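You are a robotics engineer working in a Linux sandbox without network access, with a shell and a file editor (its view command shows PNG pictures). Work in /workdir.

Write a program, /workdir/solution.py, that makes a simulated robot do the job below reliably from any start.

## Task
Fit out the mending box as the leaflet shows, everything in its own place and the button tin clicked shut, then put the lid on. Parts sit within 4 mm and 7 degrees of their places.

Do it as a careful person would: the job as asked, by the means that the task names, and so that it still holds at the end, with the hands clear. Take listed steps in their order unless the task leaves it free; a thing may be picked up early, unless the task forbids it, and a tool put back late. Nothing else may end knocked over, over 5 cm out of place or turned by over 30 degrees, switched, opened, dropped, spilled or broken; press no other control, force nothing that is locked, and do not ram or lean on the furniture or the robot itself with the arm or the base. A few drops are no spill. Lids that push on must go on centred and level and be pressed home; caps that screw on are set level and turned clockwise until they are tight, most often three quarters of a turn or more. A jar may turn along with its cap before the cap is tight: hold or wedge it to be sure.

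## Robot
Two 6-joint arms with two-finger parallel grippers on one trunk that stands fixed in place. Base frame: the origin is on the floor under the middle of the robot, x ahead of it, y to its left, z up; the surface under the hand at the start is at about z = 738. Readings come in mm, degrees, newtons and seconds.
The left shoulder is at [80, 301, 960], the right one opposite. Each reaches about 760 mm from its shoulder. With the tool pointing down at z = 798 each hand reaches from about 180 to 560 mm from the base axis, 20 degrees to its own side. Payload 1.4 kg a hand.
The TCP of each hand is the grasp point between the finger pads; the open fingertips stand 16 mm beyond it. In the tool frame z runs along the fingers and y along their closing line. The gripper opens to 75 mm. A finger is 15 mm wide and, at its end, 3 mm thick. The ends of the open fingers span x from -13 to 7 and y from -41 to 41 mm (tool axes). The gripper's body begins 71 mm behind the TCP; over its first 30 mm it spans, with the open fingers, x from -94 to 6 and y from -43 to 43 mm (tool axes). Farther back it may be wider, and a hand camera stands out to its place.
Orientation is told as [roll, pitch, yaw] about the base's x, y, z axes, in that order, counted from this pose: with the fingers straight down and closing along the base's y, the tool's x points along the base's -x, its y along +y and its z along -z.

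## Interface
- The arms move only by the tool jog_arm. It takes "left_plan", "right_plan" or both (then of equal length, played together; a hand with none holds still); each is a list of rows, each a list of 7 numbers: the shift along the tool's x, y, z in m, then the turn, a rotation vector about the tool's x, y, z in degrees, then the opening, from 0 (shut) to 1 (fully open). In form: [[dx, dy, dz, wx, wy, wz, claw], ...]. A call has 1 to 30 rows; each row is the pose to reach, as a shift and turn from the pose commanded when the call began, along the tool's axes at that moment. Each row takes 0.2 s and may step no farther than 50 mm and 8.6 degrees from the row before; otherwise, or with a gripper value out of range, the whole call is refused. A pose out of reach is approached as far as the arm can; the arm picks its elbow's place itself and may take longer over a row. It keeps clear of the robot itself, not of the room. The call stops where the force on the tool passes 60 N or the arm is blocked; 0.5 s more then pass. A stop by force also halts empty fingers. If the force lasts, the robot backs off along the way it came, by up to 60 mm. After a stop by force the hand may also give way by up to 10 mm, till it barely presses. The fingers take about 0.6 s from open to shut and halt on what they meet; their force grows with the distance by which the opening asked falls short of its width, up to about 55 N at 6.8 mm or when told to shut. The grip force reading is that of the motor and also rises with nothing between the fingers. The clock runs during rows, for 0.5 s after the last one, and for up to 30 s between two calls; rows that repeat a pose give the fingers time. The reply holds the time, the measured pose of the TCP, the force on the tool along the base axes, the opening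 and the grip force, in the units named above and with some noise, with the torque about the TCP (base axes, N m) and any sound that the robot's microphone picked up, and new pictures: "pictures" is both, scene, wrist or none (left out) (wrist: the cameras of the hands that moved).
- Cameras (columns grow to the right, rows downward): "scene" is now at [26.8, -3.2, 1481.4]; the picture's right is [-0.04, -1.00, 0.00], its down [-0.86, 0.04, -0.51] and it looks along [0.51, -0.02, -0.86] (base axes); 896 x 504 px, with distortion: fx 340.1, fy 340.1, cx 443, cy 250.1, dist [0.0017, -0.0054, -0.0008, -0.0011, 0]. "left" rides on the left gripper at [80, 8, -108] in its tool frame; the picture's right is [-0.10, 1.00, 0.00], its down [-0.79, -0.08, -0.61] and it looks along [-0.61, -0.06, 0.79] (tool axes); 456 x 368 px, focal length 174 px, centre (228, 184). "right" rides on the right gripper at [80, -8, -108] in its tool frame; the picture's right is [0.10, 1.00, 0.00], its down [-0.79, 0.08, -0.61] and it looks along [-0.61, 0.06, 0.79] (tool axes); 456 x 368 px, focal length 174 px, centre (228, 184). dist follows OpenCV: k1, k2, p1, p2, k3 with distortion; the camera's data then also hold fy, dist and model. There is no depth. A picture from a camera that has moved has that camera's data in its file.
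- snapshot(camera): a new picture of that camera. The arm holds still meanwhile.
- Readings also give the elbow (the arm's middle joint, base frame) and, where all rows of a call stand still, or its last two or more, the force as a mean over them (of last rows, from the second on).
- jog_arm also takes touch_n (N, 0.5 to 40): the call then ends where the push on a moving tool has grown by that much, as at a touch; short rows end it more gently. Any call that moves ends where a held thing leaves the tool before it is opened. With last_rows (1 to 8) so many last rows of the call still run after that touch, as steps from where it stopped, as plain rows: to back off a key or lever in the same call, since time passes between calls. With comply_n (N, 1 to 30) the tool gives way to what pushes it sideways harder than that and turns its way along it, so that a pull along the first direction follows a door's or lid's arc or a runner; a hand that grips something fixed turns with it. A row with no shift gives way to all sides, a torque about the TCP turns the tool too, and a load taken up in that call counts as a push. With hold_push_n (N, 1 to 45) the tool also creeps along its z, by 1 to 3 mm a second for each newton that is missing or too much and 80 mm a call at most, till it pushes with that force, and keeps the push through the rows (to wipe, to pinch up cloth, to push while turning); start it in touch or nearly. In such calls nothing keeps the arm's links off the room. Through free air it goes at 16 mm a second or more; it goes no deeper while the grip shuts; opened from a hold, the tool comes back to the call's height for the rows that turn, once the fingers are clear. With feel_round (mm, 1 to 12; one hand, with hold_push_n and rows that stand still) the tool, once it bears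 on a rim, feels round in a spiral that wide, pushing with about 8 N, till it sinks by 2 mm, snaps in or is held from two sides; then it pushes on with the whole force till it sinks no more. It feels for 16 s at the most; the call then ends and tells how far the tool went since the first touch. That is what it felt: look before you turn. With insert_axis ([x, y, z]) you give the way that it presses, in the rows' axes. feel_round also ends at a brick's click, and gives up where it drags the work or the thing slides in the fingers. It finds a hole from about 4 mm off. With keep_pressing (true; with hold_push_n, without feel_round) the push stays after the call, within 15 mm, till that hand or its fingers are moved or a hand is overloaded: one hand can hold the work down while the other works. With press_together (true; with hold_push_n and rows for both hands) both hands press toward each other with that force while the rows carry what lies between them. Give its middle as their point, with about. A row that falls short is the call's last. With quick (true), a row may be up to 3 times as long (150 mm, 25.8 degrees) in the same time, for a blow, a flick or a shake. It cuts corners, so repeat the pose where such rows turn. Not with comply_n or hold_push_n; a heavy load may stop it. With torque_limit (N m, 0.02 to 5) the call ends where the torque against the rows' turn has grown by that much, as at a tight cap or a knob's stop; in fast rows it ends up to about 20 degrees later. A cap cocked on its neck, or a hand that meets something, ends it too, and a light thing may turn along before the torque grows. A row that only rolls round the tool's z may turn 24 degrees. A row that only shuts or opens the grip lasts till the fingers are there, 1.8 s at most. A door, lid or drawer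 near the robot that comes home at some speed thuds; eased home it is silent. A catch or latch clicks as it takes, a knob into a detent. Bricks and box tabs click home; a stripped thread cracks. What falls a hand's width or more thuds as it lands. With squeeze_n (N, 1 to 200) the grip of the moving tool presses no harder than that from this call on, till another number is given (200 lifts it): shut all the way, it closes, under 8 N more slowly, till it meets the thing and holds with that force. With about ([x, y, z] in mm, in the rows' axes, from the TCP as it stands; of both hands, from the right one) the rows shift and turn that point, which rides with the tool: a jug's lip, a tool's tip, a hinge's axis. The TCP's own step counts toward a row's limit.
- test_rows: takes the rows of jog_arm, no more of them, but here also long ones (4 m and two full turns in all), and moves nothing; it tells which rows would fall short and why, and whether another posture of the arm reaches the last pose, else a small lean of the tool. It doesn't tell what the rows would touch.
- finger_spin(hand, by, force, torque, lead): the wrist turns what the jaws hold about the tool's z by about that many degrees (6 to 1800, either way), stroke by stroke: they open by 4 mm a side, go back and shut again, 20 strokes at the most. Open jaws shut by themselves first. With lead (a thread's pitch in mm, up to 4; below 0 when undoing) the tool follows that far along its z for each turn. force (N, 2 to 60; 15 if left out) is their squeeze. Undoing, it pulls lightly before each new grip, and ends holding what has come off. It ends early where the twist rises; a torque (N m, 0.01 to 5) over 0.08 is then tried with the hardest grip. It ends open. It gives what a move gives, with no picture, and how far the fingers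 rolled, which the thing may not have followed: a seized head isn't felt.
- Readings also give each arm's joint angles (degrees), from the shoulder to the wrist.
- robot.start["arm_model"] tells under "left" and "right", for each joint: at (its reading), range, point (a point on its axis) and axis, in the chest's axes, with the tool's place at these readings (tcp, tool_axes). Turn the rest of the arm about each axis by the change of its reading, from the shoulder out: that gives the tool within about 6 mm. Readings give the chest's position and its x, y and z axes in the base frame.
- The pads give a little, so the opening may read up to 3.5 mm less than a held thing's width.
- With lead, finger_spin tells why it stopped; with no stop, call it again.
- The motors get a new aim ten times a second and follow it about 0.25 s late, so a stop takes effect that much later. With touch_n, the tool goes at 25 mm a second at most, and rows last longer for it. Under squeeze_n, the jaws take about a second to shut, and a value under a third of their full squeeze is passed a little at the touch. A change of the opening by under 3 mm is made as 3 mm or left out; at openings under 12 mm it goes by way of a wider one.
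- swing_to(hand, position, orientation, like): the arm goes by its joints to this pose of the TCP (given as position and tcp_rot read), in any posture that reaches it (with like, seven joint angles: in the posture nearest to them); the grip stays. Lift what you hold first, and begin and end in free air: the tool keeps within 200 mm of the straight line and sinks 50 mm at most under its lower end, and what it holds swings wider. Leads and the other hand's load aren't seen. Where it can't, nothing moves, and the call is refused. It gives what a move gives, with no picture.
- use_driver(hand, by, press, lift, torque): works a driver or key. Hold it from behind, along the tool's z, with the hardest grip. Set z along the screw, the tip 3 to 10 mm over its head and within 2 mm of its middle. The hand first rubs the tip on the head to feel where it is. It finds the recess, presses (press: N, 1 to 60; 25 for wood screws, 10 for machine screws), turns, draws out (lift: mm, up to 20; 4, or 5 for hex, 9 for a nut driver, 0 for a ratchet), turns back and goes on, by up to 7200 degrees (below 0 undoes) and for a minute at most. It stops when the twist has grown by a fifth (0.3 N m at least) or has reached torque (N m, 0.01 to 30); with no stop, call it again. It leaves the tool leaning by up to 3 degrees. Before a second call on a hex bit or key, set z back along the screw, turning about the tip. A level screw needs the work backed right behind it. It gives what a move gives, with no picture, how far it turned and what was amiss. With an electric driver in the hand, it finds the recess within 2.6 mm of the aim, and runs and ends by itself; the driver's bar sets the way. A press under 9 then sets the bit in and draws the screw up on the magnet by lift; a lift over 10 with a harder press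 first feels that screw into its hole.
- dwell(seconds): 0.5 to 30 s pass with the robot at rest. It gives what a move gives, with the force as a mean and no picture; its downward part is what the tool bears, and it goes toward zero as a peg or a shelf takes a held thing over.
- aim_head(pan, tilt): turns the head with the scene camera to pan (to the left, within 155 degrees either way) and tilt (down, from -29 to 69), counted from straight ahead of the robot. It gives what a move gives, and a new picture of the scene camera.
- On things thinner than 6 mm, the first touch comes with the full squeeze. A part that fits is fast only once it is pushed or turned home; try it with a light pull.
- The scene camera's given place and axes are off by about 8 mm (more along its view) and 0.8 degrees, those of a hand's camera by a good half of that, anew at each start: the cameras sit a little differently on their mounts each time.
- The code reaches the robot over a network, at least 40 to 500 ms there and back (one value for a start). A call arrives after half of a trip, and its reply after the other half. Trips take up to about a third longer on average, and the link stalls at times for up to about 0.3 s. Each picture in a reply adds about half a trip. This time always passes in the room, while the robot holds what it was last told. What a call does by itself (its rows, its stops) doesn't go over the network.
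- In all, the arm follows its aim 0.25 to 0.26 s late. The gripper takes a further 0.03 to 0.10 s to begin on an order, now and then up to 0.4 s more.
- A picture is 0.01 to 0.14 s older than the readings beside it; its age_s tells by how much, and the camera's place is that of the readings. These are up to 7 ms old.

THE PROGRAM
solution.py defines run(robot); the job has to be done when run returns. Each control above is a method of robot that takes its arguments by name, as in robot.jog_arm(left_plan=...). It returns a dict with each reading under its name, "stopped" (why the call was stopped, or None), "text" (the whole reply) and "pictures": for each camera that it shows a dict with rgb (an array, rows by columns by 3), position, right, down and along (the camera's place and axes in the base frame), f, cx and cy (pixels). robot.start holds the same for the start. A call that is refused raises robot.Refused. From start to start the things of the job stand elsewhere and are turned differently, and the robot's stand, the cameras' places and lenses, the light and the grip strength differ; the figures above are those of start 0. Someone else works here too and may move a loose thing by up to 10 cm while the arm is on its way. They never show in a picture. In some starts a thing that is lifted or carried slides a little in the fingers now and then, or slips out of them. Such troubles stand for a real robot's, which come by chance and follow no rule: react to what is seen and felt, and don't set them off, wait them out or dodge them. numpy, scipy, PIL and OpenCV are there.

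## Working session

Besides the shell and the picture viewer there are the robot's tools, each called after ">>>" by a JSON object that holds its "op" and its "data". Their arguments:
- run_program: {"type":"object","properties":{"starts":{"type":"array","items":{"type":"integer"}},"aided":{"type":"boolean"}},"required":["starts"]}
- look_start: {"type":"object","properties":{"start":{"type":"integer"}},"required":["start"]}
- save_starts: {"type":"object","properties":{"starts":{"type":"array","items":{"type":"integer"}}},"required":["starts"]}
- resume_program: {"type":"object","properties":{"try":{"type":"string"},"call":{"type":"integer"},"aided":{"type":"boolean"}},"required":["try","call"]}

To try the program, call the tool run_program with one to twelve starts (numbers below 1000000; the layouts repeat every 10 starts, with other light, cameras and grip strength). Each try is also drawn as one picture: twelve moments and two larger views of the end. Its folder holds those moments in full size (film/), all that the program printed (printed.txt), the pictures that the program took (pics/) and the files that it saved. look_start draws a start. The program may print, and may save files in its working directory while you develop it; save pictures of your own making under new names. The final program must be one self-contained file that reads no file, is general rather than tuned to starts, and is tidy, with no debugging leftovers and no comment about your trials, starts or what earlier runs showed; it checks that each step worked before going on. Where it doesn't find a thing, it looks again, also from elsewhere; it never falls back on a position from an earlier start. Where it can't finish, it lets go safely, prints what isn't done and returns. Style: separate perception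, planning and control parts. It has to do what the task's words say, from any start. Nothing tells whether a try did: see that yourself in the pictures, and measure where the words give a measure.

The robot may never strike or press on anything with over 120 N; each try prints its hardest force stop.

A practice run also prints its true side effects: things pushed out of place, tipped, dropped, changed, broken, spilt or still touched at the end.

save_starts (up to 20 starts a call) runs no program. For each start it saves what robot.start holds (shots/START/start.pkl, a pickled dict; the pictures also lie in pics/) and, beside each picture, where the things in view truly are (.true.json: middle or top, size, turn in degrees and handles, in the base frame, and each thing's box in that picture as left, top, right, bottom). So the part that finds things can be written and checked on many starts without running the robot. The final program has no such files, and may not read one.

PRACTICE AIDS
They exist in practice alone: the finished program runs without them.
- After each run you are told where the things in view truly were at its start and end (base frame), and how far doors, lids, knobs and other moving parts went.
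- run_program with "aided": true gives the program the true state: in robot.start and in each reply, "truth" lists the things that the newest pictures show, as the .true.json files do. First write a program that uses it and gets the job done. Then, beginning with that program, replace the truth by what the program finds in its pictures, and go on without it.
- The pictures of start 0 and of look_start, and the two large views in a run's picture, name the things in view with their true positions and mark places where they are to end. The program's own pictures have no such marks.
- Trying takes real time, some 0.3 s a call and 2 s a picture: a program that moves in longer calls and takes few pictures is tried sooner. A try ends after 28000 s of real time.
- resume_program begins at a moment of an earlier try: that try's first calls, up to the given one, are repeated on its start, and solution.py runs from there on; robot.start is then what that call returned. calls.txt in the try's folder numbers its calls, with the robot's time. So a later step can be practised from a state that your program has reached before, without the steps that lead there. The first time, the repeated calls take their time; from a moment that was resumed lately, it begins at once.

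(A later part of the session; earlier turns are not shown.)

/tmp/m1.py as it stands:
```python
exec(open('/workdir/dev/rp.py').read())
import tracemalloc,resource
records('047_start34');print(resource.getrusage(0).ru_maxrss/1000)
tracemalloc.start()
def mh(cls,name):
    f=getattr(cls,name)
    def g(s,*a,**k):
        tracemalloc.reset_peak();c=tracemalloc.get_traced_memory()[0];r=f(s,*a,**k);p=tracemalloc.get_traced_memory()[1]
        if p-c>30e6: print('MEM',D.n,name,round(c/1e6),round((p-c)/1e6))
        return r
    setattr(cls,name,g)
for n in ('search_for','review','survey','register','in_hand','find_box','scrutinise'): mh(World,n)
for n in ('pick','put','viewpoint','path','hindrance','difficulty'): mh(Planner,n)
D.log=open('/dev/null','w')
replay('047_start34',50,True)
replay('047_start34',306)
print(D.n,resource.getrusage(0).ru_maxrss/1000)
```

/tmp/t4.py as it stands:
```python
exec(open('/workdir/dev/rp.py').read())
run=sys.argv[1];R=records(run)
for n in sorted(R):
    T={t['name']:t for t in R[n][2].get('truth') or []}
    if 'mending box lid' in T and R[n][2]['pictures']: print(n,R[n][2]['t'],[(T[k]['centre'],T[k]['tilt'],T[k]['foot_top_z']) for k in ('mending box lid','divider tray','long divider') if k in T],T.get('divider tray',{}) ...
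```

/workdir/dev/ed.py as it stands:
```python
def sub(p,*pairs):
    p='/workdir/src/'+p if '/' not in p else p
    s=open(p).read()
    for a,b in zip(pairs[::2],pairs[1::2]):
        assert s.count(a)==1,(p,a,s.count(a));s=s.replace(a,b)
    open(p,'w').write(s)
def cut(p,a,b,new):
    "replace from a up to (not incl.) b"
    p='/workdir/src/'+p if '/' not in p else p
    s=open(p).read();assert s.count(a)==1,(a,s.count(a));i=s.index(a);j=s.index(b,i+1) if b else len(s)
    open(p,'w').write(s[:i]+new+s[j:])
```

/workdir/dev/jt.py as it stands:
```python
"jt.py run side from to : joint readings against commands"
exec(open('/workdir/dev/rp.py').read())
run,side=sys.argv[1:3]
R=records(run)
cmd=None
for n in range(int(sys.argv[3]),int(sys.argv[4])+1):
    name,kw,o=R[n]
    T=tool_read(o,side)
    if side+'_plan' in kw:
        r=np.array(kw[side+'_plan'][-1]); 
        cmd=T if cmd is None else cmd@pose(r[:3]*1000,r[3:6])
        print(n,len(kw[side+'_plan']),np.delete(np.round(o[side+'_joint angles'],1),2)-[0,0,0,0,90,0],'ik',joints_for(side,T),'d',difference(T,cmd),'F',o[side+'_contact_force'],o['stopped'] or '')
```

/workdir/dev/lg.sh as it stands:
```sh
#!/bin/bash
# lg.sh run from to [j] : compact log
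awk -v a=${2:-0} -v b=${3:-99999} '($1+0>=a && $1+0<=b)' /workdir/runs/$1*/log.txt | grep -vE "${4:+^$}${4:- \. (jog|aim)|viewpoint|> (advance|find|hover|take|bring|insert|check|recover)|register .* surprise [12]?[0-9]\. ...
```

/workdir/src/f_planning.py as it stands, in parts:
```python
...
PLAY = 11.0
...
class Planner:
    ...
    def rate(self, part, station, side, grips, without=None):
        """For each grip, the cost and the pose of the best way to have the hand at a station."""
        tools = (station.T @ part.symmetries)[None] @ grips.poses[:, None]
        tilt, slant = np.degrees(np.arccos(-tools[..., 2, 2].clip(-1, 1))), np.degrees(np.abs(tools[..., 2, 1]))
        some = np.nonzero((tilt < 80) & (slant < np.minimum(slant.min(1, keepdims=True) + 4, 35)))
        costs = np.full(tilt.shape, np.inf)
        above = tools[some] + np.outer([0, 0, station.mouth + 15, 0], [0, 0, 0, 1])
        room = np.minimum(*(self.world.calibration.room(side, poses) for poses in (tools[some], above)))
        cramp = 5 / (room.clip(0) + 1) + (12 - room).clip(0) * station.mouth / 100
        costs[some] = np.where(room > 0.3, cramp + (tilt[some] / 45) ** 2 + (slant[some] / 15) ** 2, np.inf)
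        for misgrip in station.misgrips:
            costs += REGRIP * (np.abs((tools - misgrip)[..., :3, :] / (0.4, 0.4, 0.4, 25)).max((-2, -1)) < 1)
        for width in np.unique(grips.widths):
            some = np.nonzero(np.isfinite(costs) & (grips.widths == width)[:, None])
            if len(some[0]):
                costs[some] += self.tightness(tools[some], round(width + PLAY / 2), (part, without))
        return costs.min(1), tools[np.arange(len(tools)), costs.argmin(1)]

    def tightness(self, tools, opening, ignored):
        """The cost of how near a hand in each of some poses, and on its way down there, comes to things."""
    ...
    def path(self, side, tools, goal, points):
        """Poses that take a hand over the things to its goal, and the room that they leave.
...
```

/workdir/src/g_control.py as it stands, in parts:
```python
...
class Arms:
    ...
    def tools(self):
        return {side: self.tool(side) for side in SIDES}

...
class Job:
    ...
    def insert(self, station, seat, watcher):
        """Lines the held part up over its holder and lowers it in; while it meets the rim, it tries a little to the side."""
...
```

```bash
cd /workdir && python - <<'E'
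import sys;sys.path.insert(0,'/workdir/dev')
from ed import *
sub('src/f_planning.py','''            some = np.nonzero(np.isfinite(costs) & (grips.widths == width)[:, None])
            if len(some[0]):
                costs[some] += self.tightness(tools[some], round(width + PLAY / 2), (part, without))
''','''            possible = np.argwhere(np.isfinite(costs) & (grips.widths == width)[:, None])
            for some in (tuple(possible[first:first + 400].T) for first in range(0, len(possible), 400)):
                costs[some] += self.tightness(tools[some], round(width + PLAY / 2), (part, without))
''')
E
sed -i "s/^replay('047_start34',50,True)//" /tmp/m1.py; time python /tmp/m1.py 2>&1 | tail -60; X="path|register|search_for|viewpoint" W=190 dev/lg.sh 047_start49 870 1010
```

```text
116.716
MEM 302 difficulty 6 32
MEM 305 review 7 62
MEM 305 difficulty 11 32
MEM 305 hindrance 11 32
MEM 305 pick 11 32
305 206.188
870 in_hand box lid agr 0.69 moved(tool) [-0 -0.1 0.1 -0.2 0 0] off seat [8.9 -23.2 24.5 -4.2 -2 -1.7]  [-2.3 7.8 -5.4]
873 lower 21.6
876 lower 20.3
876 sink False [8.9 6.3 16.9]
877 strain 7.6 z 886.7 grip [-3.7 0.7 65.7] [([535.0, 128.0, 854.0], [814.0, 895.0])]
878 in_hand box lid agr 0.68 moved(tool) [1.2 -0.1 -1.5 -0.1 0.1 -0.1] off seat [-13.1 28.5 37.2 5.3 2.7 2.6]  [3.5 -0.1 0.3]
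880 in_hand box lid agr 0.58 moved(tool) [0.4 -0 -0.5 -0.2 -0 -0.2] off seat [-12.7 35.5 14.1 6.4 2.1 3.5]  [2.5 -0.7 -0.9]
885 lower 10.6
890 lower 9.5
890 sink False [6.2 29.4 7.3]
891 strain 8.8 z 902.4 grip [-1.3 0.8 65.7] [([534.0, 160.0, 872.0], [819.0, 925.0])]
892 in_hand box lid agr 0.65 moved(tool) [1.8 0.7 -3.1 -0.3 3.1 -0] off seat [-5.1 40.3 53.1 7.5 3.3 2.8]  [2.9 -1.6 -0]
894 in_hand box lid agr 0.60 moved(tool) [0.7 -0 -1 0 -0 -0] off seat [-5.9 26.2 18.2 4.6 0.9 2.1]  [0.6 -0.1 0.4]
899 lower 12.9
905 lower 10.2
905 sink False [10.2 23.2 9.9]
906 strain 8.7 z 906.5 grip [-0 0.2 65] [([547.0, 148.0, 876.0], [829.0, 923.0])]
907 in_hand box lid agr 0.67 moved(tool) [0.5 -0.2 -1.6 0 3.5 0.1] off seat [9.2 28.2 56.9 5.7 1.9 0.6]  [3.3 -0.7 -0]
910 in_hand box lid agr 0.65 moved(tool) [0.4 0.1 -0.5 0.1 -0 0] off seat [-2.2 20.4 17.8 3.6 0.3 1.5]  [2.9 0.7 1]
914 lower 16.8
919 lower 14.3
919 sink False [6.4 16.7 13.2]
920 strain 9.0 z 902.9 grip [-1.7 0.3 64.5] [([539.0, 143.0, 872.0], [831.0, 914.0])]
921 in_hand box lid agr 0.69 moved(tool) [1.1 0.2 -2.3 -0.2 1.6 -0.1] off seat [0.2 22.5 53.4 4.2 0.5 1.2]  [1.4 -0.4 0.6]
923 in_hand box lid agr 0.64 moved(tool) [-0.2 0 0.4 0.1 -0 0.1] off seat [0.4 19.9 25.2 3.5 -0.3 1.3]  [2.2 -0.7 0.4]
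929 lower 16.2
933 lower 17.0
933 sink False [5.8 14.5 15.3]
934 strain 8.3 z 900.2 grip [-1.5 0.1 64.2] [([542.0, 134.0, 869.0], [825.0, 913.0])]
935 in_hand box lid agr 0.70 moved(tool) [0.1 0 0 -0 0 0] off seat [4.6 14.2 50.7 3.6 -1.1 0.7]  [1.9 0.6 0.8]
937 in_hand box lid agr 0.64 moved(tool) [-0.1 -0 0.1 -0.1 0.1 -0.1] off seat [2.8 18 25.3 3.2 -0.6 1.4]  [1.4 0.6 0.5]
943 lower 15.6
948 lower 15.4
948 sink False [6.2 18.4 15.1]
949 strain 8.6 z 901.3 grip [-1.7 0.2 64.2] [([537.0, 141.0, 871.0], [823.0, 919.0])]
950 in_hand box lid agr 0.70 moved(tool) [0.4 -0 -0.5 -0.1 0 -0] off seat [-0.2 20.7 52.8 5 -1.3 0.3]  [1.9 -0.7 0.8]
952 in_hand box lid agr 0.66 moved(tool) [0.2 0.1 -0.3 -0.2 -0 -0.1] off seat [-0.6 19.7 25.2 3.3 -0.5 1.4]  [2 -0.7 0.3]
957 lower 18.8
962 lower 15.6
962 sink False [5.1 14.7 15]
963 strain 8.3 z 900.0 grip [-0.8 0.1 64.2] [([545.0, 133.0, 869.0], [824.0, 915.0])]
964 in_hand box lid agr 0.72 moved(tool) [-0.1 0 0.3 0 0 0] off seat [7.3 12.6 50.6 4.1 -1 0.5]  [1.6 -0.4 0.7]
966 in_hand box lid agr 0.67 moved(tool) [0 0.1 -0.1 -0.1 -0 -0.1] off seat [2.1 17.7 26.5 3.4 -0.8 1.2]  [1.6 0.1 0.6]
972 lower 16.2
977 lower 16.0
977 sink False [7 16 15.3]
978 strain 8.0 z 905.0 grip [-1 -0 64.3] [([546.0, 142.0, 874.0], [827.0, 921.0])]
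979 in_hand box lid agr 0.67 moved(tool) [0.1 -0.1 0 -0 0.1 0] off seat [8.3 22.7 55 4.9 -1 -0.3]  [1.6 0.2 0.1]
979 MISHAP insert it does not go into its holder
980 strain 8.9 z 916.4 grip [-1.1 0.1 64.3] [([544.0, 140.0, 886.0], [839.0, 932.0])]
980 put cost 1.9 [591 -254 809] tilt 58 onward 0.0 tilt 0
982 in_hand box lid agr 0.85 moved(tool) [-0.4 0.1 0.7 0.2 -0.1 0] off seat [37.6 -368 17.6 2.9 1.8 -2.4] own-only 0 [2.5 -1.2 2.8]
982 > set_down
985 lower 20.4
987 ATTEMPT box lid 1.0 real 3063 cpu 313
987 > inspect
991 seen_through 0.09 agr 0.15
991 check_seat long divider False off [-0.9 -1.8 -1.2 -2.5 -0.5 -0.2] [534.8 142.5 768.4] tilt 3 cert 0.30 terr [14.8 -96.5 -3.6]
1003 MISHAP check the box was not where it had been
1003 ATTEMPT long divider 0.25 real 3111 cpu 328
1006 review long divider False [534.8 142.5 768.4] tilt 3 cert 0.30 terr [14.8 -96.5 -3.6]
1009 review long divider False [534.8 142.5 768.4] tilt 3 cert 0.30 terr [14.8 -96.5 -3.6]
real	0m9.760s
user	0m9.473s
sys	0m0.208s
```

```bash
cd /workdir && X="path|search_for" W=200 dev/lg.sh 047_start49 835 887 j | cut -c1-210; python dev/jt.py 047_start49 right 862 886 | cut -c1-170
```

```text
835  jog l 1 {'pictures': 'wrist'} [528.6, 149.8, 885.4] F [0.3, -0.1, -0.4] w 75.0 
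835 register left agr 0.60 surprise 4.6 box [540 122.6 736.7 11.1]
835 > check
835 seen_through 0.19 agr 0.97
835 check_seat long divider True off [-0.9 -1.8 -1.2 -2.5 -0.5 -0.2] [534.9 142.6 768.4] tilt 3 cert 0.30 terr [-0.1 0.6 -3.6]
835 > check
835 seen_through 0.10 agr 0.90
835 check_seat short divider 1 True off [-0.8 -1.1 -0.9 0 1.7 -0] [492.9 112.3 768.7] tilt 2 cert 0.51 terr [0.9 -0.7 -3.3]
835 > check
835 seen_through 0.21 agr 0.94
835 check_seat short divider 2 True off [1.9 -1 -0.7 0.8 -1.9 0.3] [588.1 130.5 768.9] tilt 2 cert 1.00 terr [2.1 0.5 -3.1]
835 > check
835 seen_through 0.03 agr 0.35
835 check_seat white reel True off [-0.6 0.2 -0.6 -0.2 0.7 0] [413.2 155.6 774.3] tilt 1 cert 0.43 terr [0.2 1.6 -2.7]
835 > check
835 seen_through 0.05 agr 0.46
835 check_seat yellow reel True off [0.8 0.4 -0.9 -0.3 -0.5 0] [457.8 164.3 774] tilt 1 cert 0.40 terr [0.8 1.3 -3]
835 > check
835 seen_through 0.05 agr 0.62
835 check_seat red reel True off [1.1 0.7 -1.1 0.3 -0.7 0] [508.1 174.1 773.9] tilt 1 cert 0.36 terr [1.1 1.1 -3.1]
835 > check
835 seen_through 0.03 agr 0.60
835 check_seat green reel True off [-0.5 0.1 -0.8 0 0.7 -0] [551 182.2 774.2] tilt 1 cert 0.34 terr [0 1.2 -2.8]
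835 > check
835 seen_through 0.08 agr 0.81
835 check_seat blue reel True off [0.9 0.5 -0.5 -0.1 -1.2 0] [601.5 192.5 774.4] tilt 1 cert 0.47 terr [1.5 1.5 -2.6]
835 > check
835 seen_through 0.16 agr 0.81
835 check_seat black reel True off [1 0.2 -0.7 0.1 -1 0] [645.5 200.6 774.2] tilt 1 cert 0.27 terr [1.5 1.6 -2.8]
835 > check
835 seen_through 0.05 agr 0.70
835 check_seat green needle case True off [0.8 0.6 -0.7 0.1 -0.1 -0] [520.5 115.9 780.1] tilt 0 cert 0.46 terr [1.5 0.9 -2.9]
835 > check
835 seen_through 0.09 agr 0.67
835 check_seat purple needle case True off [0.8 -0.5 -0.3 -0.6 -0.1 0] [562.2 123.4 780.4] tilt 1 cert 0.42 terr [1.2 1.4 -2.6]
835 > check
835 seen_through 0.00 agr 0.00
835 check_seat gold thimble False off [1.3 -0.2 0.5 -5.6 -2.3 -0] [426.9 98.1 790] tilt 6 cert 0.51 terr [0.9 1.1 -2]
835 viewpoint left cost 3.2 [431 100 868] tilt 53
835 viewpoint right cost 5.0 [420 96 880] tilt 44
836  jog l 11 [432.4, 96.4, 867.5] F [0.1, 0.7, -0.8] w 75.0 
837  jog l 1 {'pictures': 'wrist'} [432.5, 96.1, 867.9] F [0.2, 0.1, 0.2] w 75.0 
837 register left agr 0.63 surprise 16.2 box [539.8 122.6 736.7 11]
837 seen_through 0.08 agr 0.44
837 check_seat gold thimble True off [1.3 0.9 0.2 0.1 -6.3 -0] [425.8 98.1 789.7] tilt 6 cert 0.51 terr [-0.2 1.1 -2.3]
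837 > check
837 seen_through 0.05 agr 0.47
837 check_seat silver thimble True off [-0.5 0.2 0.6 0.9 -1 -0] [466.8 105.3 790.2] tilt 1 cert 0.60 terr [0.8 1.3 -1.8]
837 > check
837 seen_through 0.00 agr 0.00
837 check_seat pin cushion False off [-0.1 -0.5 1.3 -0.2 -0.1 -0] [456.3 49.8 777.1] tilt 0 cert 0.31 terr [1.3 -0.2 -1.9]
837 viewpoint left cost 2.7 [445 89 873] tilt 58
837 viewpoint right cost 3.4 [475 63 855] tilt 41
838  jog l 4 [445.7, 85.1, 874.6] F [0.7, -0.1, 0.1] w 75.0 
839  jog l 1 {'pictures': 'wrist'} [445.4, 85.3, 874.2] F [0.4, 0.8, 0.2] w 75.0 
839 register left agr 0.61 surprise 4.7 box [539.9 122.5 736.7 11]
839 seen_through 0.00 agr 0.46
839 check_seat pin cushion True off [-0.5 0.5 1.2 0.1 0.3 0] [456.2 50.4 776.9] tilt 0 cert 0.31 terr [1.2 0.4 -2.1]
839 > check
839 seen_through 0.09 agr 0.62
839 check_seat tin lid True off [-0.3 -0.1 0.8 1.7 0.4 0] [550.1 68 794.1] tilt 2 cert 0.67
839 > check
839 seen_through 0.08 agr 0.57
839 check_seat darning mushroom True off [1.8 0.8 1.3 0.8 -1.6 -0] [636.8 129.7 782] tilt 2 cert 0.64
839 > check
839 seen_through 0.05 agr 0.70
839 check_seat tape measure True off [1.4 -0.1 -1.8 0.1 -1.2 -0] [646.9 80.2 772.3] tilt 90 cert 0.55
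839 > find
839 viewpoint right cost 1.7 [598 -239 869] tilt 49
840  jog r 14 [597.5, -236.7, 871.2] F [1.9, 0.2, 0.1] w 75.0 
841  jog r 1 {'pictures': 'wrist'} [597.2, -236.6, 870.7] F [0.8, 0.7, 1.1] w 75.0 
841 review box lid True [591.6 -251.5 777.9] tilt 0 cert 0.27 terr [0.6 0.5 -2.1]
841 > hover
841 pick box lid cost 3.1 right [589 -252 811] tilt 53 width 14 stations 1
842  jog r 24 [590.3, -250.1, 854.2] F [0.6, 0.3, 0.4] w 34.0 
843  jog r 1 {'pictures': 'wrist'} [589.5, -249.8, 853.9] F [0.3, -0.3, 0.3] w 34.0 
843 review box lid True [593.5 -253.4 778.7] tilt 0 cert 0.31 terr [2.5 -1.4 -1.3]
843 > take
844  jog r 2 [591.3, -251.1, 840.6] F [-0.6, -1.1, 1.0] w 34.0 
845  jog r 1 [591.2, -251.1, 835.5] F [-1.5, 0.3, 1.3] w 34.0 
846  jog r 1 [590.8, -250.4, 829.8] F [-1.5, -0.1, 0.2] w 34.0 
847  jog r 1 [591.5, -250.7, 826.4] F [-0.2, 0.3, 0.0] w 34.0 
848  jog r 1 [591.5, -250.0, 820.0] F [-1.7, -0.8, 0.6] w 34.0 
849  jog r 1 [591.4, -249.8, 815.5] F [-1.5, 1.2, 0.8] w 34.0 
850  jog r 1 [591.5, -249.5, 812.4] F [0.3, -0.3, 0.1] w 34.0 
850 lower 0.4
851  jog r 1 {'pictures': 'wrist'} [591.5, -249.5, 812.5] F [1.0, -0.7, 0.2] w 34.0 
851 review box lid True [591.8 -253.9 778.4] tilt 0 cert 0.20 terr [0.8 -1.9 -1.6]
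852  jog r 1 [589.7, -249.7, 811.1] F [1.7, -0.2, -0.5] w 34.0 
852 lower -1.0
853  jog r 1 {'squeeze_n': 55} [590.0, -250.6, 810.6] F [0.1, 0.7, -0.2] w 14.6 
854  jog r 4 [577.5, -253.0, 820.5] F [-0.5, -1.2, -6.0] w 14.6 
854 strain 10.2 z 820.5 grip [-2.1 -0 65.5] [([576.0, -255.0, 787.0], [745.0, 829.0])]
855  jog r 7 [561.8, -254.0, 860.7] F [-0.2, 0.5, -8.3] w 14.6 
855 strain 8.9 z 860.8 grip [-2.1 -0 65.5] [([557.0, -256.0, 827.0], [775.0, 879.0])]
856  jog r 3 [561.5, -254.0, 885.4] F [1.0, 0.2, -8.4] w 14.6 
856 > bring
856 put cost 1.6 [538 122 851] tilt 53 onward 0.0 tilt 0
857  jog l 24 [340.5, 140.6, 956.3] F [1.3, -0.5, -0.8] w 75.0 
858  jog l 3 [313.4, 154.3, 979.1] F [-0.4, -0.2, 0.0] w 75.0 
859  jog l 9 [335.0, 277.8, 977.6] F [1.7, 0.0, 1.0] w 75.0 
860  jog r 22 [545.2, 77.0, 893.7] F [-2.8, -13.0, 1.4] w 14.6 
860 viewpoint left cost 6.4 [453 291 980] tilt 36
861  jog l 20 [453.3, 289.5, 982.4] F [-0.1, -0.4, 1.1] w 75.0 
862  jog lr 1 {'pictures': 'wrist'} [536.5, 97.3, 889.0] F [-0.1, -6.7, -2.5] w 14.6 
862 register left agr 0.24 surprise inf box [539.9 122.5 736.7 11]
862 register right agr 0.07 surprise inf box [539.9 122.5 736.7 11]
862 in_hand box lid agr 0.67 moved(tool) [-3.6 -0.8 4.5 0.6 -2.7 0.2] off seat [4.2 -33.5 33.8 -6.2 -2.4 -3.1]  [0.7 4.7 -4.2]
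862 put cost 1.5 [535 122 851] tilt 50 onward 0.0 tilt 0
863  jog l 9 [341.4, 364.8, 977.7] F [1.6, 1.0, 0.7] w 75.0 
864  jog l 7 [332.6, 349.6, 976.8] F [1.3, 0.9, 0.0] w 75.0 
865  jog r 3 [534.8, 99.0, 888.3] F [0.9, -9.1, 0.3] w 14.6 
865 viewpoint left cost 4.4 [502 286 890] tilt 53
866  jog l 17 [503.5, 282.2, 891.5] F [0.7, 0.8, -0.6] w 75.0 
867  jog lr 1 {'pictures': 'wrist'} [534.6, 99.3, 887.9] F [0.1, -8.1, -2.9] w 14.6 
867 register left agr 0.18 surprise inf box [539.9 122.5 736.7 11]
867 register right agr 0.07 surprise inf box [539.9 122.5 736.7 11]
867 in_hand box lid agr 0.70 moved(tool) [0.6 0.1 -0.8 -0.1 -0.1 -0.1] off seat [-1.7 -31.3 33.5 -6.2 0.2 -1.9]  [0.5 5.9 -2.5]
867 > insert
868  jog r 22 [535.2, 100.3, 885.2] F [0.2, -8.5, -3.4] w 14.6 
868 droop [0.5 -13.3 -7.7 -3.3 0.5 -1.2]
869  jog r 3 [542.5, 105.8, 880.4] F [-0.9, -15.2, 7.3] w 14.6 
870  jog lr 1 {'pictures': 'wrist'} [542.7, 105.8, 880.5] F [-0.1, -15.7, 7.2] w 14.6 
870 register left agr 0.17 surprise inf box [539.9 122.5 736.7 11]
870 register right agr 0.12 surprise inf box [539.9 122.5 736.7 11]
870 in_hand box lid agr 0.69 moved(tool) [-0 -0.1 0.1 -0.2 0 0] off seat [8.9 -23.2 24.5 -4.2 -2 -1.7]  [-2.3 7.8 -5.4]
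871  jog r 2 [543.0, 119.2, 876.7] F [-1.4, -17.6, 6.5] w 14.8 
872  jog r 1 [542.5, 129.0, 873.4] F [2.2, -12.3, 3.3] w 14.8 
873  jog r 1 [542.5, 129.7, 873.5] F [-0.5, -14.4, 3.7] w 14.6 
873 lower 21.6
874  jog r 22 [543.2, 129.3, 873.4] F [2.2, -10.8, 0.6] w 14.6 
875  jog r 1 [542.8, 130.4, 872.3] F [1.9, -11.7, 4.6] w 14.6 
876  jog r 1 [542.6, 130.8, 872.8] F [2.7, -10.9, 3.5] w 14.6 
876 lower 20.3
876 sink False [8.9 6.3 16.9]
877  jog r 5 [532.5, 132.9, 891.5] F [2.5, -2.9, -4.6] w 14.6 
877 strain 7.6 z 886.7 grip [-3.7 0.7 65.7] [([535.0, 128.0, 854.0], [814.0, 895.0])]
878  jog lr 1 {'pictures': 'wrist'} [525.7, 148.1, 893.3] F [-0.5, -0.4, -6.9] w 14.6 
878 register left agr 0.10 surprise inf box [539.9 122.5 736.7 11]
878 register right agr 0.16 surprise inf box [539.9 122.5 736.7 11]
878 in_hand box lid agr 0.68 moved(tool) [1.2 -0.1 -1.5 -0.1 0.1 -0.1] off seat [-13.1 28.5 37.2 5.3 2.7 2.6]  [3.5 -0.1 0.3]
879  jog r 3 [526.1, 154.6, 870.8] F [1.9, 2.5, -6.5] w 14.6 
880  jog lr 1 {'pictures': 'wrist'} [526.1, 154.5, 870.4] F [0.3, 1.6, -6.4] w 14.6 
880 register left agr 0.18 surprise inf box [539.9 122.5 736.7 11]
880 register right agr 0.13 surprise inf box [539.9 122.5 736.7 11]
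880 in_hand box lid agr 0.58 moved(tool) [0.4 -0 -0.5 -0.2 -0 -0.2] off seat [-12.7 35.5 14.1 6.4 2.1 3.5]  [2.5 -0.7 -0.9]
881  jog r 1 [531.7, 150.9, 866.6] F [0.1, -0.4, -4.8] w 14.6 
882  jog r 1 [531.8, 152.6, 864.8] F [-2.5, -4.2, -4.0] w 14.6 
883  jog r 1 [533.8, 154.8, 864.2] F [-0.8, -2.5, -0.5] w 14.6 
884  jog r 1 [536.6, 157.3, 863.3] F [0.8, -1.0, 1.0] w 14.6 
885  jog r 2 [535.6, 157.1, 867.7] F [3.2, 2.4, -5.5] w 14.6 
885 lower 10.6
886  jog r 22 [538.6, 148.9, 867.3] F [2.8, 2.8, -2.8] w 14.6 
887  jog r 1 [540.6, 150.0, 864.8] F [1.0, 1.0, -3.3] w 14.6 
862 1 [46.3 57.2 51.3 28.9 31.3 25.1] ik [46.3 57.  51.6 28.8 31.2 25.1] d [0. 0. 0. 0. 0. 0.] F [-0.1, -6.7, -2.5] 
865 3 [45.9 59.1 46.3 34.1 28.9 25.5] ik [46.  59.1 46.4 34.  28.9 25.5] d [-0.6 -7.9 -3.9 -2.4  0.2 -0.4] F [0.9, -9.1, 0.3] 
867 1 [45.9 59.2 46.3 34.1 28.7 25.5] ik [46.  59.1 46.3 34.1 28.8 25.5] d [-0.8 -7.6 -4.3 -2.4  0.3 -0.3] F [0.1, -8.1, -2.9] 
868 22 [45.8 59.5 46.2 33.9 28.3 25.7] ik [45.8 59.5 46.1 34.  28.3 25.8] d [-0.2 -6.6 -7.  -2.   0.6 -0.3] F [0.2, -8.5, -3.4] 
869 3 [45.9 59.4 49.2 27.8 29.  25.1] ik [45.9 59.3 49.3 27.7 29.  25.1] d [  6.2 -24.    3.8  -6.3  -1.5  -2.2] F [-0.9, -15.2, 7.3] 
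870 1 [45.9 59.4 49.2 27.8 29.  25.1] ik [45.9 59.4 49.2 27.8 29.  25.1] d [  6.4 -24.    3.9  -6.3  -1.5  -2.2] F [-0.1, -15.7, 7.2] 
871 2 [46.5 60.6 48.5 25.7 28.2 26.8] ik [46.4 60.6 48.5 25.7 28.2 26.8] d [  9.8 -23.5   3.7  -6.4  -2.4  -2.2] F [-1.4, -17.6, 6.5] 
872 1 [46.7 61.2 48.6 23.8 27.2 28. ] ik [46.8 61.1 48.6 23.7 27.2 28. ] d [  9.4 -13.9   6.4  -4.   -2.6  -1.9] F [2.2, -12.3, 3.3] 
873 1 [46.7 61.1 48.6 23.7 26.9 28.2] ik [46.7 61.1 48.8 23.6 26.9 28.2] d [ 10.2 -13.9   4.8  -3.6  -2.5  -2. ] F [-0.5, -14.4, 3.7] 
874 22 [46.3 61.1 48.4 24.1 25.4 28.1] ik [46.3 61.1 48.5 24.  25.4 28.1] d [ 9.4 -0.3  5.2  0.2 -2.2 -1.2] F [2.2, -10.8, 0.6] 
875 1 [46.4 61.4 48.2 24.1 25.5 28.1] ik [46.4 61.4 48.1 24.2 25.5 28.1] d [ 9.9 -0.5  9.2  0.  -2.2 -1.2] F [1.9, -11.7, 4.6] 
876 1 [46.4 61.3 48.2 24.1 25.5 28.1] ik [46.5 61.3 48.2 24.1 25.6 28.1] d [ 9.7  0.   6.6  0.1 -2.3 -1.2] F [2.7, -10.9, 3.5] 
877 5 [46.5 60.9 43.2 31.8 22.8 28.9] ik [46.5 60.9 43.2 31.8 22.8 28.9] d [ -8.5  -1.8 -15.7  -1.5   2.5   1.3] F [2.5, -2.9, -4.6] 
878 1 [47.  60.9 42.9 30.9 19.6 30.3] ik [47.  60.9 43.  30.8 19.6 30.2] d [-15.3  13.4 -13.9   1.9   3.7   3.2] F [-0.5, -0.4, -6.9] 
879 3 [47.3 61.6 47.5 24.4 19.1 30.2] ik [47.2 61.6 47.5 24.4 19.1 30.2] d [-14.8  17.7 -11.2   2.8   3.7   3.3] F [1.9, 2.5, -6.5] 
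880 1 [47.3 61.6 47.5 24.4 19.2 30.2] ik [47.2 61.6 47.6 24.3 19.1 30.2] d [-14.8  17.6 -11.6   2.8   3.7   3.3] F [0.3, 1.6, -6.4] 
881 1 [47.2 62.4 47.1 23.8 21.3 30.4] ik [47.2 62.5 47.  23.9 21.4 30.4] d [-13.6  19.9 -10.1   3.1   3.4   3.8] F [0.1, -0.4, -4.8] 
882 1 [47.3 62.8 47.  23.4 21.4 30.7] ik [47.3 62.7 47.  23.4 21.4 30.7] d [-13.9  21.8  -6.9   3.5   3.3   3.7] F [-2.5, -4.2, -4.0] 
883 1 [47.3 63.1 47.  22.3 21.4 30.7] ik [47.3 63.  47.1 22.2 21.5 30.6] d [-11.8  23.9  -2.4   4.    2.7   3.7] F [-0.8, -2.5, -0.5] 
884 1 [47.3 63.5 46.8 21.3 21.4 30.7] ik [47.3 63.6 46.7 21.3 21.4 30.7] d [-9.3 26.3  1.6  4.6  2.2  3.7] F [0.8, -1.0, 1.0] 
885 2 [47.3 63.2 46.3 22.2 21.5 31. ] ik [47.3 63.3 46.2 22.3 21.5 31. ] d [-9.8 26.1 -6.4  4.7  2.4  3.5] F [3.2, 2.4, -5.5] 
886 22 [46.9 62.4 48.  21.6 22.2 30. ] ik [46.9 62.4 48.  21.6 22.1 29.9] d [-7.2 31.2  0.3  6.8  1.4  3.3] F [2.8, 2.8, -2.8] 
```

```bash
cd /workdir && for r in runs/047_*; do echo "== $r"; n=$(grep "pick box lid" $r/log.txt | head -1 | awk '{print $1}'); [ -n "$n" ] && python - $r $n <<'E'
import sys,pickle,numpy as np
f=open(sys.argv[1]+'/rec.pkl','rb');n0=int(sys.argv[2]);k=None
try:
    while True:
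        n,name,kw,o=pickle.load(f)
        if n>n0 and k is None and kw.get('squeeze_n')==55:k=n
        if k and k<=n<=k+3:
            t=[t for t in o.get('truth') or [] if t['name']=='mending box lid']
            print(n,o['right_position'],o['right_tcp_rot'],o['right_contact_force'],o['right_torque'],[(u['tilt'],u['foot_top_z']) for u in t])
except EOFError:pass
E
done
```

```text
== runs/047_start34
== runs/047_start37
== runs/047_start39
960 [580.1, -252.2, 810.5] [3.3, -44.9, 7.9] [-0.5, 0.8, 1.1] [-0.06, -0.05, -0.13] [(0, [745.0, 814.0])]
961 [572.9, -253.4, 828.3] [3.2, -42.8, 7.8] [0.2, -0.2, -3.3] [-0.01, 0.01, 0.02] [(2, [755.0, 836.0])]
962 [565.8, -254.2, 877.7] [3.4, -41.1, 7.5] [0.1, 0.1, -4.0] [0.03, 0.02, 0.02] [(4, [799.0, 890.0])]
963 [565.0, -253.9, 893.4] [3.4, -41.0, 7.5] [-1.9, 0.5, -2.6] [0.01, 0.04, -0.01] [(4, [816.0, 907.0])]
== runs/047_start40
920 [461.0, -322.7, 803.6] [-1.8, -37.7, -4.1] [-0.8, -1.7, 0.4] [0.01, -0.03, 0.04] [(0, [744.0, 806.0])]
921 [457.9, -321.1, 827.3] [-1.8, -36.9, -4.0] [0.1, 0.4, -1.2] [0.02, -0.03, 0.0] [(1, [765.0, 831.0])]
922 [455.4, -320.9, 879.5] [-1.8, -36.2, -4.0] [-0.2, 0.2, -1.8] [0.0, -0.03, -0.02] [(2, [816.0, 885.0])]
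923 [455.2, -320.5, 888.0] [-1.9, -36.0, -3.9] [0.7, -0.5, -1.9] [-0.04, -0.02, -0.05] [(2, [824.0, 894.0])]
== runs/047_start41
788 [485.7, -317.3, 799.4] [1.7, -36.4, -7.2] [-0.6, -1.1, 0.7] [0.08, -0.45, -0.05] [(0, [740.0, 805.0])]
789 [476.2, -316.9, 815.4] [1.5, -33.8, -7.2] [0.1, -0.1, -6.6] [0.02, -0.04, 0.01] [(3, [747.0, 827.0])]
790 [467.1, -316.5, 865.0] [1.3, -31.5, -7.1] [-0.9, -0.4, -6.2] [-0.04, 0.0, -0.01] [(5, [792.0, 883.0])]
791 [467.3, -316.3, 881.8] [1.3, -31.5, -7.1] [-0.3, 0.7, -6.0] [0.03, -0.02, -0.01] [(5, [809.0, 900.0])]
== runs/047_start42
897 [497.3, -345.1, 795.3] [-2.4, -41.9, 1.5] [-0.3, -0.2, -0.2] [0.0, -0.13, -0.02] [(0, [746.0, 806.0])]
898 [491.7, -344.3, 815.6] [-2.2, -40.4, 1.4] [0.3, 0.7, -2.5] [0.0, -0.04, -0.04] [(2, [761.0, 830.0])]
899 [487.6, -344.5, 869.0] [-2.2, -39.1, 1.4] [0.0, -1.0, -3.0] [0.01, -0.06, 0.01] [(3, [812.0, 886.0])]
900 [486.8, -345.4, 877.4] [-2.2, -39.1, 1.3] [0.5, 0.0, -3.1] [-0.05, -0.01, 0.03] [(3, [820.0, 894.0])]
== runs/047_start43
788 [315.5, -350.7, 810.6] [-2.6, -9.4, -15.8] [0.4, 2.9, -0.7] [-0.4, -0.02, -0.03] [(0, [749.0, 814.0])]
789 [317.4, -351.4, 831.6] [-1.5, -9.6, -16.1] [-3.0, -0.9, -12.1] [0.24, -0.81, -0.09] [(5, [754.0, 848.0])]
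790 [317.8, -351.2, 831.6] [-1.5, -9.6, -16.1] [-2.0, -0.5, -9.3] [0.11, -0.37, 0.03] [(5, [754.0, 848.0])]
791 [317.7, -351.2, 831.6] [-1.5, -9.6, -16.1] [-1.5, 0.0, -8.7] [0.08, -0.24, -0.03] [(5, [754.0, 848.0])]
== runs/047_start44
== runs/047_start46
831 [378.8, -371.2, 816.2] [-1.0, -14.0, -10.0] [0.0, 0.1, -0.1] [-0.03, -0.06, -0.11] [(0, [754.0, 816.0])]
832 [378.2, -371.0, 840.5] [-1.0, -13.7, -9.9] [1.3, -0.6, -2.5] [-0.01, 0.01, -0.01] [(0, [776.0, 840.0])]
833 [378.6, -371.4, 900.4] [-1.0, -13.4, -10.0] [0.4, 0.3, -3.6] [-0.03, -0.04, 0.01] [(1, [835.0, 901.0])]
834 [378.7, -371.3, 900.8] [-1.0, -13.4, -10.0] [0.8, 0.1, -2.9] [0.0, 0.02, 0.01] [(1, [836.0, 901.0])]
== runs/047_start47
922 [375.6, -322.1, 810.5] [0.4, -37.9, -12.2] [0.7, 1.1, 0.0] [-0.11, 0.01, -0.1] [(0, [750.0, 812.0])]
923 [369.9, -321.0, 832.7] [0.2, -36.5, -11.9] [0.8, -0.6, -4.0] [0.02, -0.04, 0.05] [(1, [768.0, 837.0])]
924 [365.3, -319.2, 887.4] [-0.1, -35.1, -11.5] [0.3, -0.4, -4.0] [0.02, -0.04, 0.04] [(3, [819.0, 896.0])]
925 [365.4, -319.0, 895.7] [-0.1, -35.1, -11.5] [0.1, -0.2, -3.2] [-0.02, -0.02, 0.04] [(3, [827.0, 904.0])]
== runs/047_start48
893 [325.5, -296.4, 812.3] [0.1, -16.2, -13.8] [-1.8, -1.5, 0.2] [0.01, -0.07, 0.01] [(0, [752.0, 814.0])]
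894 [322.7, -296.3, 837.2] [-0.1, -15.7, -13.8] [-1.1, -0.4, -4.0] [-0.01, -0.02, 0.0] [(1, [775.0, 840.0])]
895 [327.2, -297.2, 888.9] [-0.2, -15.3, -13.8] [0.8, -0.5, -4.0] [-0.02, -0.02, 0.04] [(1, [826.0, 893.0])]
896 [328.0, -297.6, 897.3] [-0.3, -15.3, -13.8] [-0.6, 0.0, -3.6] [-0.01, -0.04, 0.03] [(1, [834.0, 902.0])]
== runs/047_start49
853 [590.0, -250.6, 810.6] [3.7, -52.6, 7.0] [0.1, 0.7, -0.2] [0.07, 0.0, -0.01] [(0, [745.0, 814.0])]
854 [577.5, -253.0, 820.5] [3.6, -49.1, 6.7] [-0.5, -1.2, -6.0] [0.09, -0.19, 0.05] [(3, [745.0, 829.0])]
855 [561.8, -254.0, 860.7] [3.5, -44.5, 6.6] [-0.2, 0.5, -8.3] [0.01, -0.04, 0.0] [(7, [775.0, 879.0])]
856 [561.5, -254.0, 885.4] [3.5, -44.5, 6.6] [1.0, 0.2, -8.4] [0.03, -0.02, 0.01] [(7, [800.0, 904.0])]
```

```bash
cd /workdir && X="path|search_for|register" W=200 dev/lg.sh 047_start43 788 835 j | cut -c1-190; python /tmp/t4.py 047_start43 | tail -22 | cut -c1-200
```

```text
788  jog r 1 {'squeeze_n': 55} [315.5, -350.7, 810.6] F [0.4, 2.9, -0.7] w 13.9 
789  jog r 4 [317.4, -351.4, 831.6] F [-3.0, -0.9, -12.1] w 14.1 
789 strain 29.0 z 833.8 grip [0.6 0 64] [([319.0, -348.0, 801.0], [754.0, 848.0])]
789 snagged SNAGGED
789 strain 29.0 z 833.8 grip [0.6 0 64] [([319.0, -348.0, 801.0], [754.0, 848.0])]
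790  jog r 1 [317.8, -351.2, 831.6] F [-2.0, -0.5, -9.3] w 13.9 
791  dwe 0 {'seconds': 25} [427.2, -3.0, 871.5] F [0.4, -0.8, -0.1] w 74.5 
791 strain 13.8 z 833.8 grip [0.6 0 64] [([320.0, -348.0, 801.0], [754.0, 848.0])]
792  jog r 1 {'pictures': 'wrist'} [317.7, -351.2, 831.6] F [-0.4, 0.7, -7.9] w 13.9 
792 in_hand box lid agr 0.66 moved(tool) [-4.1 0.2 0.8 -0.1 -4.7 -0.1] off seat [-84.4 -364.2 -19.9 3.2 -4.7 -86.5] own-only 0 [0.9 -0.1 0.9]
793  jog r 2 [322.9, -353.0, 841.8] F [0.3, 1.1, -6.4] w 13.9 
794  dwe 0 {'seconds': 25} [427.1, -3.0, 871.4] F [0.7, -0.2, 0.0] w 74.5 
794 strain 8.3 z 845.2 grip [-0.5 0.1 64.5] [([327.0, -350.0, 812.0], [758.0, 866.0])]
795  jog r 1 {'pictures': 'wrist'} [323.1, -352.8, 842.5] F [0.4, 0.4, -5.4] w 13.9 
795 in_hand box lid agr 0.72 moved(tool) [-6.2 -0.2 0.8 0.4 -6.1 0.1] off seat [-77 -367.8 -9.2 3.6 -7.9 -86.7] own-only 0 [-0 -0.7 0.4]
796  jog r 7 [335.2, -354.1, 900.1] F [1.8, 0.3, -5.7] w 13.9 
796 strain 6.2 z 902.7 grip [-1.1 0.2 65.3] [([338.0, -351.0, 869.0], [819.0, 920.0])]
797  jog r 2 [335.5, -353.7, 916.0] F [-0.1, 0.5, -6.6] w 13.9 
797 > bring
797 put cost inf None
797 put cost 5.8 [318 -349 814] tilt 3 onward 5.6 tilt 1
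798  jog r 5 [325.4, -355.7, 893.9] F [4.8, 0.4, -3.5] w 13.9 
799  jog r 1 {'pictures': 'wrist'} [325.3, -355.8, 894.0] F [1.9, 0.2, -5.3] w 13.9 
799 in_hand box lid agr 0.73 moved(tool) [0.1 -0 -0 0.1 0 -0] off seat [-81.3 -368.5 42.6 0.1 -2.4 -86.4] own-only 0 [-1.1 -0.1 0.5]
799 > set_down
800  jog r 7 [323.0, -354.7, 821.5] F [2.2, 0.1, -4.5] w 13.9 
801  jog r 1 [322.9, -354.7, 818.0] F [7.3, 0.8, 1.5] w 13.9 
802  jog r 1 [322.6, -354.8, 816.3] F [8.0, 1.5, 13.4] w 13.9 
803  jog r 1 [322.8, -354.8, 816.9] F [7.6, 1.1, 5.4] w 13.9 
803 lower 20.4
804  jog r 1 {'squeeze_n': 200} [310.9, -352.1, 818.0] F [1.2, -0.4, 0.0] w 21.9 
805  jog r 8 [304.8, -351.2, 874.2] F [0.1, -0.5, -1.3] w 21.9 
805 > advance
805 > inspect
805 viewpoint left cost 5.1 [407 17 858] tilt 42
805 viewpoint right cost 5.3 [411 -37 853] tilt 31
806  jog l 4 [404.5, 14.5, 859.5] F [2.0, -0.5, 0.4] w 74.5 
807  jog l 1 {'pictures': 'wrist'} [404.5, 14.5, 859.1] F [0.8, -0.6, -0.1] w 74.5 
807 viewpoint left cost 6.4 [434 45 892] tilt 17
807 viewpoint right cost 5.8 [455 28 855] tilt 32
808  jog l 12 [364.6, 176.3, 979.7] F [0.5, -0.1, 0.2] w 74.5 
809  jog l 14 [349.3, 332.4, 975.4] F [-0.9, -0.5, -0.7] w 74.5 
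810  jog r 24 [448.4, 18.9, 860.8] F [-0.9, -0.7, 0.6] w 75.0 
811  jog r 1 [444.8, 38.7, 860.5] F [1.5, 1.4, 0.5] w 75.0 
812  jog r 1 {'pictures': 'wrist'} [444.6, 38.6, 860.0] F [0.2, 0.0, 0.2] w 75.0 
812 > check
812 seen_through 0.06 agr 0.92
812 check_seat long divider True off [-0.7 1.3 0.9 1.1 1.4 0.2] [426.9 9.7 775.5] tilt 2 cert 0.37 terr [-0.1 2.7 1.5]
812 > check
812 seen_through 0.13 agr 0.92
812 check_seat short divider 1 True off [0.3 1.2 -0.7 1.5 -0.3 -0.2] [423.3 59.2 773.9] tilt 1 cert 0.29 terr [0.3 2.2 -0.1]
812 > check
812 seen_through 0.05 agr 0.93
812 check_seat short divider 2 True off [-1 -0 -0.7 -0.2 0.2 0] [392 -27.4 773.9] tilt 0 cert 0.42 terr [-1 1.6 -0.1]
812 > check
812 seen_through 0.17 agr 0.88
812 check_seat white reel True off [-0.8 0.5 -0.3 0.9 0.2 -0] [495.3 103.8 779.4] tilt 1 cert 0.49 terr [0.3 0.8 0.4]
812 > check
812 seen_through 0.00 agr 0.71
812 check_seat yellow reel True off [0.3 0 -0 0.9 -1.1 0] [481.7 63.3 779.7] tilt 1 cert 0.36 terr [0.7 1.3 0.7]
812 > check
812 seen_through 0.07 agr 0.54
812 check_seat red reel True off [0.1 -0.7 -0.9 -0.6 0.6 -0] [466.1 17.4 778.8] tilt 1 cert 0.53 terr [0.1 1.4 -0.2]
812 > check
812 seen_through 0.10 agr 0.60
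812 check_seat green reel True off [0.4 -0.6 -0.5 0.2 -0.1 -0] [451.9 -23.1 779.2] tilt 0 cert 0.30 terr [0.9 0.9 0.2]
812 > check
812 seen_through 0.00 agr 0.78
812 check_seat blue reel True off [0.5 -0.6 -0 -1.2 -0 0] [435.9 -68.2 779.6] tilt 1 cert 0.54 terr [0.9 1.8 0.6]
812 > check
812 seen_through 0.08 agr 0.85
812 check_seat black reel True off [-0.5 -0.6 -0.2 -1.4 0.7 0] [421.1 -108.3 779.5] tilt 2 cert 0.53 terr [0.1 1.7 0.5]
812 > check
812 seen_through 0.11 agr 0.64
812 check_seat green needle case True off [0 -0.3 -0.5 -0.9 -0.4 -0] [411.7 35.8 784.8] tilt 1 cert 0.51 terr [0.7 0.8 -0.2]
812 > check
812 seen_through 0.08 agr 0.62
812 check_seat purple needle case True off [0.4 0.1 -0.3 0.2 0.2 0] [399 -2.6 784.9] tilt 0 cert 0.25 terr [-0 1.4 -0.1]
812 > check
812 seen_through 0.18 agr 0.76
812 check_seat gold thimble True off [0.3 -0.2 -0 -0.9 1.3 -0] [442.7 121.5 793.6] tilt 2 cert 0.50 terr [0.7 2.5 -0.4]
812 > check
812 seen_through 0.12 agr 0.71
812 check_seat silver thimble True off [0.5 0.3 0.7 2.2 1 0] [429.4 83.2 794.4] tilt 2 cert 0.42 terr [0.4 2.2 0.4]
812 > check
812 seen_through 0.01 agr 0.74
812 check_seat pin cushion True off [-0.5 0.4 2.1 0.9 0.5 0] [388.3 119 782.6] tilt 1 cert 0.44 terr [0.3 2 1.6]
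812 > check
812 seen_through 0.10 agr 0.80
812 check_seat tin lid True off [0.2 -0.7 0 0.7 1.4 -0] [358.7 32.3 797.3] tilt 2 cert 0.54
812 > check
812 seen_through 0.10 agr 0.76
812 check_seat darning mushroom True off [-0.1 -0.4 1.4 -2.2 0.7 0] [367.5 -65.9 786.6] tilt 2 cert 0.45
812 > check
812 seen_through 0.12 agr 0.75
812 check_seat tape measure True off [0.6 -0.2 -0 -0.7 0.7 -0.1] [322.9 -51.1 778.9] tilt 90 cert 0.58
812 > find
812 viewpoint right cost 1.7 [354 -293 859] tilt 18
813  jog r 19 [351.5, -289.8, 860.6] F [0.6, -0.4, 0.6] w 75.0 
814  jog r 1 {'pictures': 'wrist'} [351.4, -289.8, 860.5] F [0.8, -0.7, -0.5] w 75.0 
814 review box lid True [330.2 -349.8 781.1] tilt 1 cert 0.27 terr [6.2 -0.8 -3.9]
814 > hover
814 pick box lid cost 0.7 right [330 -349 813] tilt 15 width 13 stations 1
815  jog r 6 [327.5, -353.1, 858.1] F [-1.3, -0.3, 0.7] w 33.2 
816  jog r 1 {'pictures': 'wrist'} [327.5, -353.1, 858.1] F [-0.3, 0.0, -0.1] w 33.2 
816 review box lid True [326.6 -349.7 783.2] tilt 2 cert 0.37 terr [2.6 -0.7 -1.8]
816 > take
817  jog r 2 [323.5, -352.8, 845.3] F [0.8, -0.6, 0.6] w 33.2 
818  jog r 1 [324.1, -353.0, 840.2] F [0.0, -0.2, 0.2] w 33.2 
819  jog r 1 [325.2, -352.5, 835.0] F [-0.1, -0.3, 0.7] w 33.2 
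820  jog r 1 [324.6, -352.7, 829.9] F [-0.5, 0.4, 0.5] w 33.2 
821  jog r 1 [324.4, -353.5, 824.4] F [-0.5, -0.3, 0.5] w 33.2 
822  jog r 1 [324.0, -352.6, 819.0] F [0.2, 0.5, 0.9] w 33.2 
823  jog r 1 [324.1, -352.0, 814.5] F [-0.5, 0.0, 0.1] w 33.2 
823 lower -0.1
824  jog r 1 {'pictures': 'wrist'} [324.1, -352.0, 814.6] F [-1.6, 0.4, 0.7] w 33.2 
824 review box lid True [331.1 -350 781.2] tilt 1 cert 0.27 terr [7.1 -1 -3.8]
825  jog r 1 [328.0, -352.2, 812.0] F [-0.8, 0.0, -0.5] w 33.2 
825 lower -0.9
826  jog r 1 {'squeeze_n': 55} [328.3, -353.4, 812.5] F [0.5, 0.4, 0.3] w 14.3 
827  jog r 4 [330.1, -353.3, 836.6] F [1.6, -0.5, -7.0] w 13.9 
827 strain 8.5 z 837.5 grip [2.3 0 64.3] [([326.0, -349.0, 808.0], [773.0, 843.0])]
828  jog r 7 [332.0, -353.2, 888.4] F [0.2, -0.6, -6.2] w 13.9 
828 strain 6.8 z 889.6 grip [2.3 0 64.3] [([327.0, -350.0, 860.0], [825.0, 896.0])]
829  jog r 1 [331.8, -353.4, 896.6] F [-0.6, -0.6, -7.0] w 13.9 
829 > bring
829 put cost 0.3 [407 13 854] tilt 15 onward 0.0 tilt 0
830  jog r 21 [402.0, 17.4, 894.7] F [-1.3, -0.2, -5.3] w 13.9 
830 viewpoint left cost 6.7 [458 238 918] tilt 52
831  jog l 14 [457.7, 239.1, 921.6] F [0.1, 0.1, 0.6] w 74.5 
832  jog lr 1 {'pictures': 'wrist'} [402.0, 17.4, 894.9] F [0.4, -0.1, -5.7] w 13.9 
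832 in_hand box lid agr 0.66 moved(tool) [4 -0.8 -5 0.4 -0 -0] off seat [-6 -9.3 39.7 -0.7 0.7 -0.4]  [1.6 1.4 -1.4]
832 > insert
833  jog r 22 [403.5, 18.5, 894.8] F [-2.3, -2.0, -6.9] w 13.9 
833 droop [-0.9 -0.8 -3.2 -0.2 0.4 -0.1]
834  jog r 3 [407.3, 25.6, 867.2] F [1.9, 1.5, -6.3] w 13.9 
835  jog lr 1 {'pictures': 'wrist'} [407.3, 25.4, 866.9] F [0.2, 0.2, -6.1] w 13.9 
835 in_hand box lid agr 0.68 moved(tool) [0.1 0.1 0.2 0.1 0 -0.1] off seat [-0.2 -0.6 12.6 -0.2 0.1 0.3]  [-0 3.8 0.5]
735 1474.9 [([315.0, -347.0, 781.0], 0, [749.0, 814.0]), ([427.0, 7.0, 774.0], 0, [753.0, 795.0])] None
738 1485.4 [([315.0, -347.0, 781.0], 0, [749.0, 814.0]), ([427.0, 7.0, 774.0], 0, [753.0, 795.0])] None
747 1494.2 [([315.0, -347.0, 781.0], 0, [749.0, 814.0]), ([427.0, 7.0, 774.0], 0, [753.0, 795.0])] None
753 1507.5 [([315.0, -347.0, 781.0], 0, [749.0, 814.0]), ([427.0, 7.0, 774.0], 0, [753.0, 795.0])] None
755 1510.6 [([315.0, -347.0, 781.0], 0, [749.0, 814.0]), ([427.0, 7.0, 774.0], 0, [753.0, 795.0])] None
764 1520.6 [([315.0, -347.0, 781.0], 0, [749.0, 814.0]), ([427.0, 7.0, 774.0], 0, [753.0, 795.0])] None
769 1536.1 [([315.0, -347.0, 781.0], 0, [749.0, 814.0]), ([427.0, 7.0, 774.0], 0, [753.0, 795.0])] None
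773 1548.1 [([315.0, -347.0, 781.0], 0, [749.0, 814.0]), ([427.0, 7.0, 774.0], 0, [753.0, 795.0])] None
775 1555.0 [([315.0, -347.0, 781.0], 0, [749.0, 814.0]), ([427.0, 7.0, 774.0], 0, [753.0, 795.0])] None
777 1560.2 [([315.0, -347.0, 781.0], 0, [749.0, 814.0]), ([427.0, 7.0, 774.0], 0, [753.0, 795.0])] None
786 1568.9 [([315.0, -347.0, 781.0], 0, [749.0, 814.0]), ([427.0, 7.0, 774.0], 0, [753.0, 795.0])] None
792 1600.0 [([320.0, -348.0, 801.0], 5, [754.0, 848.0]), ([427.0, 7.0, 774.0], 0, [753.0, 795.0])] None
795 1627.9 [([327.0, -350.0, 812.0], 8, [758.0, 866.0]), ([427.0, 7.0, 774.0], 0, [753.0, 795.0])] None
799 1634.0 [([327.0, -352.0, 864.0], 2, [825.0, 903.0]), ([427.0, 7.0, 774.0], 0, [753.0, 795.0])] None
807 1645.4 [([324.0, -349.0, 785.0], 2, [749.0, 821.0]), ([427.0, 7.0, 774.0], 0, [753.0, 795.0])] None
812 1660.0 [([324.0, -349.0, 785.0], 2, [749.0, 821.0]), ([427.0, 7.0, 774.0], 0, [753.0, 795.0])] None
814 1668.4 [([324.0, -349.0, 785.0], 2, [749.0, 821.0]), ([427.0, 7.0, 774.0], 0, [753.0, 795.0])] None
816 1671.7 [([324.0, -349.0, 785.0], 2, [749.0, 821.0]), ([427.0, 7.0, 774.0], 0, [753.0, 795.0])] None
824 1679.5 [([324.0, -349.0, 785.0], 2, [749.0, 821.0]), ([427.0, 7.0, 774.0], 0, [753.0, 795.0])] None
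832 1695.9 [([401.0, 5.0, 863.0], 1, [827.0, 898.0]), ([427.0, 7.0, 774.0], 0, [753.0, 795.0])] None
835 1704.3 [([408.0, 11.0, 834.0], 0, [800.0, 868.0]), ([427.0, 7.0, 774.0], 0, [753.0, 795.0])] None
863 1753.4 [([408.0, 14.0, 822.0], 0, [789.0, 855.0]), ([427.0, 7.0, 774.0], 0, [753.0, 795.0])] None
```

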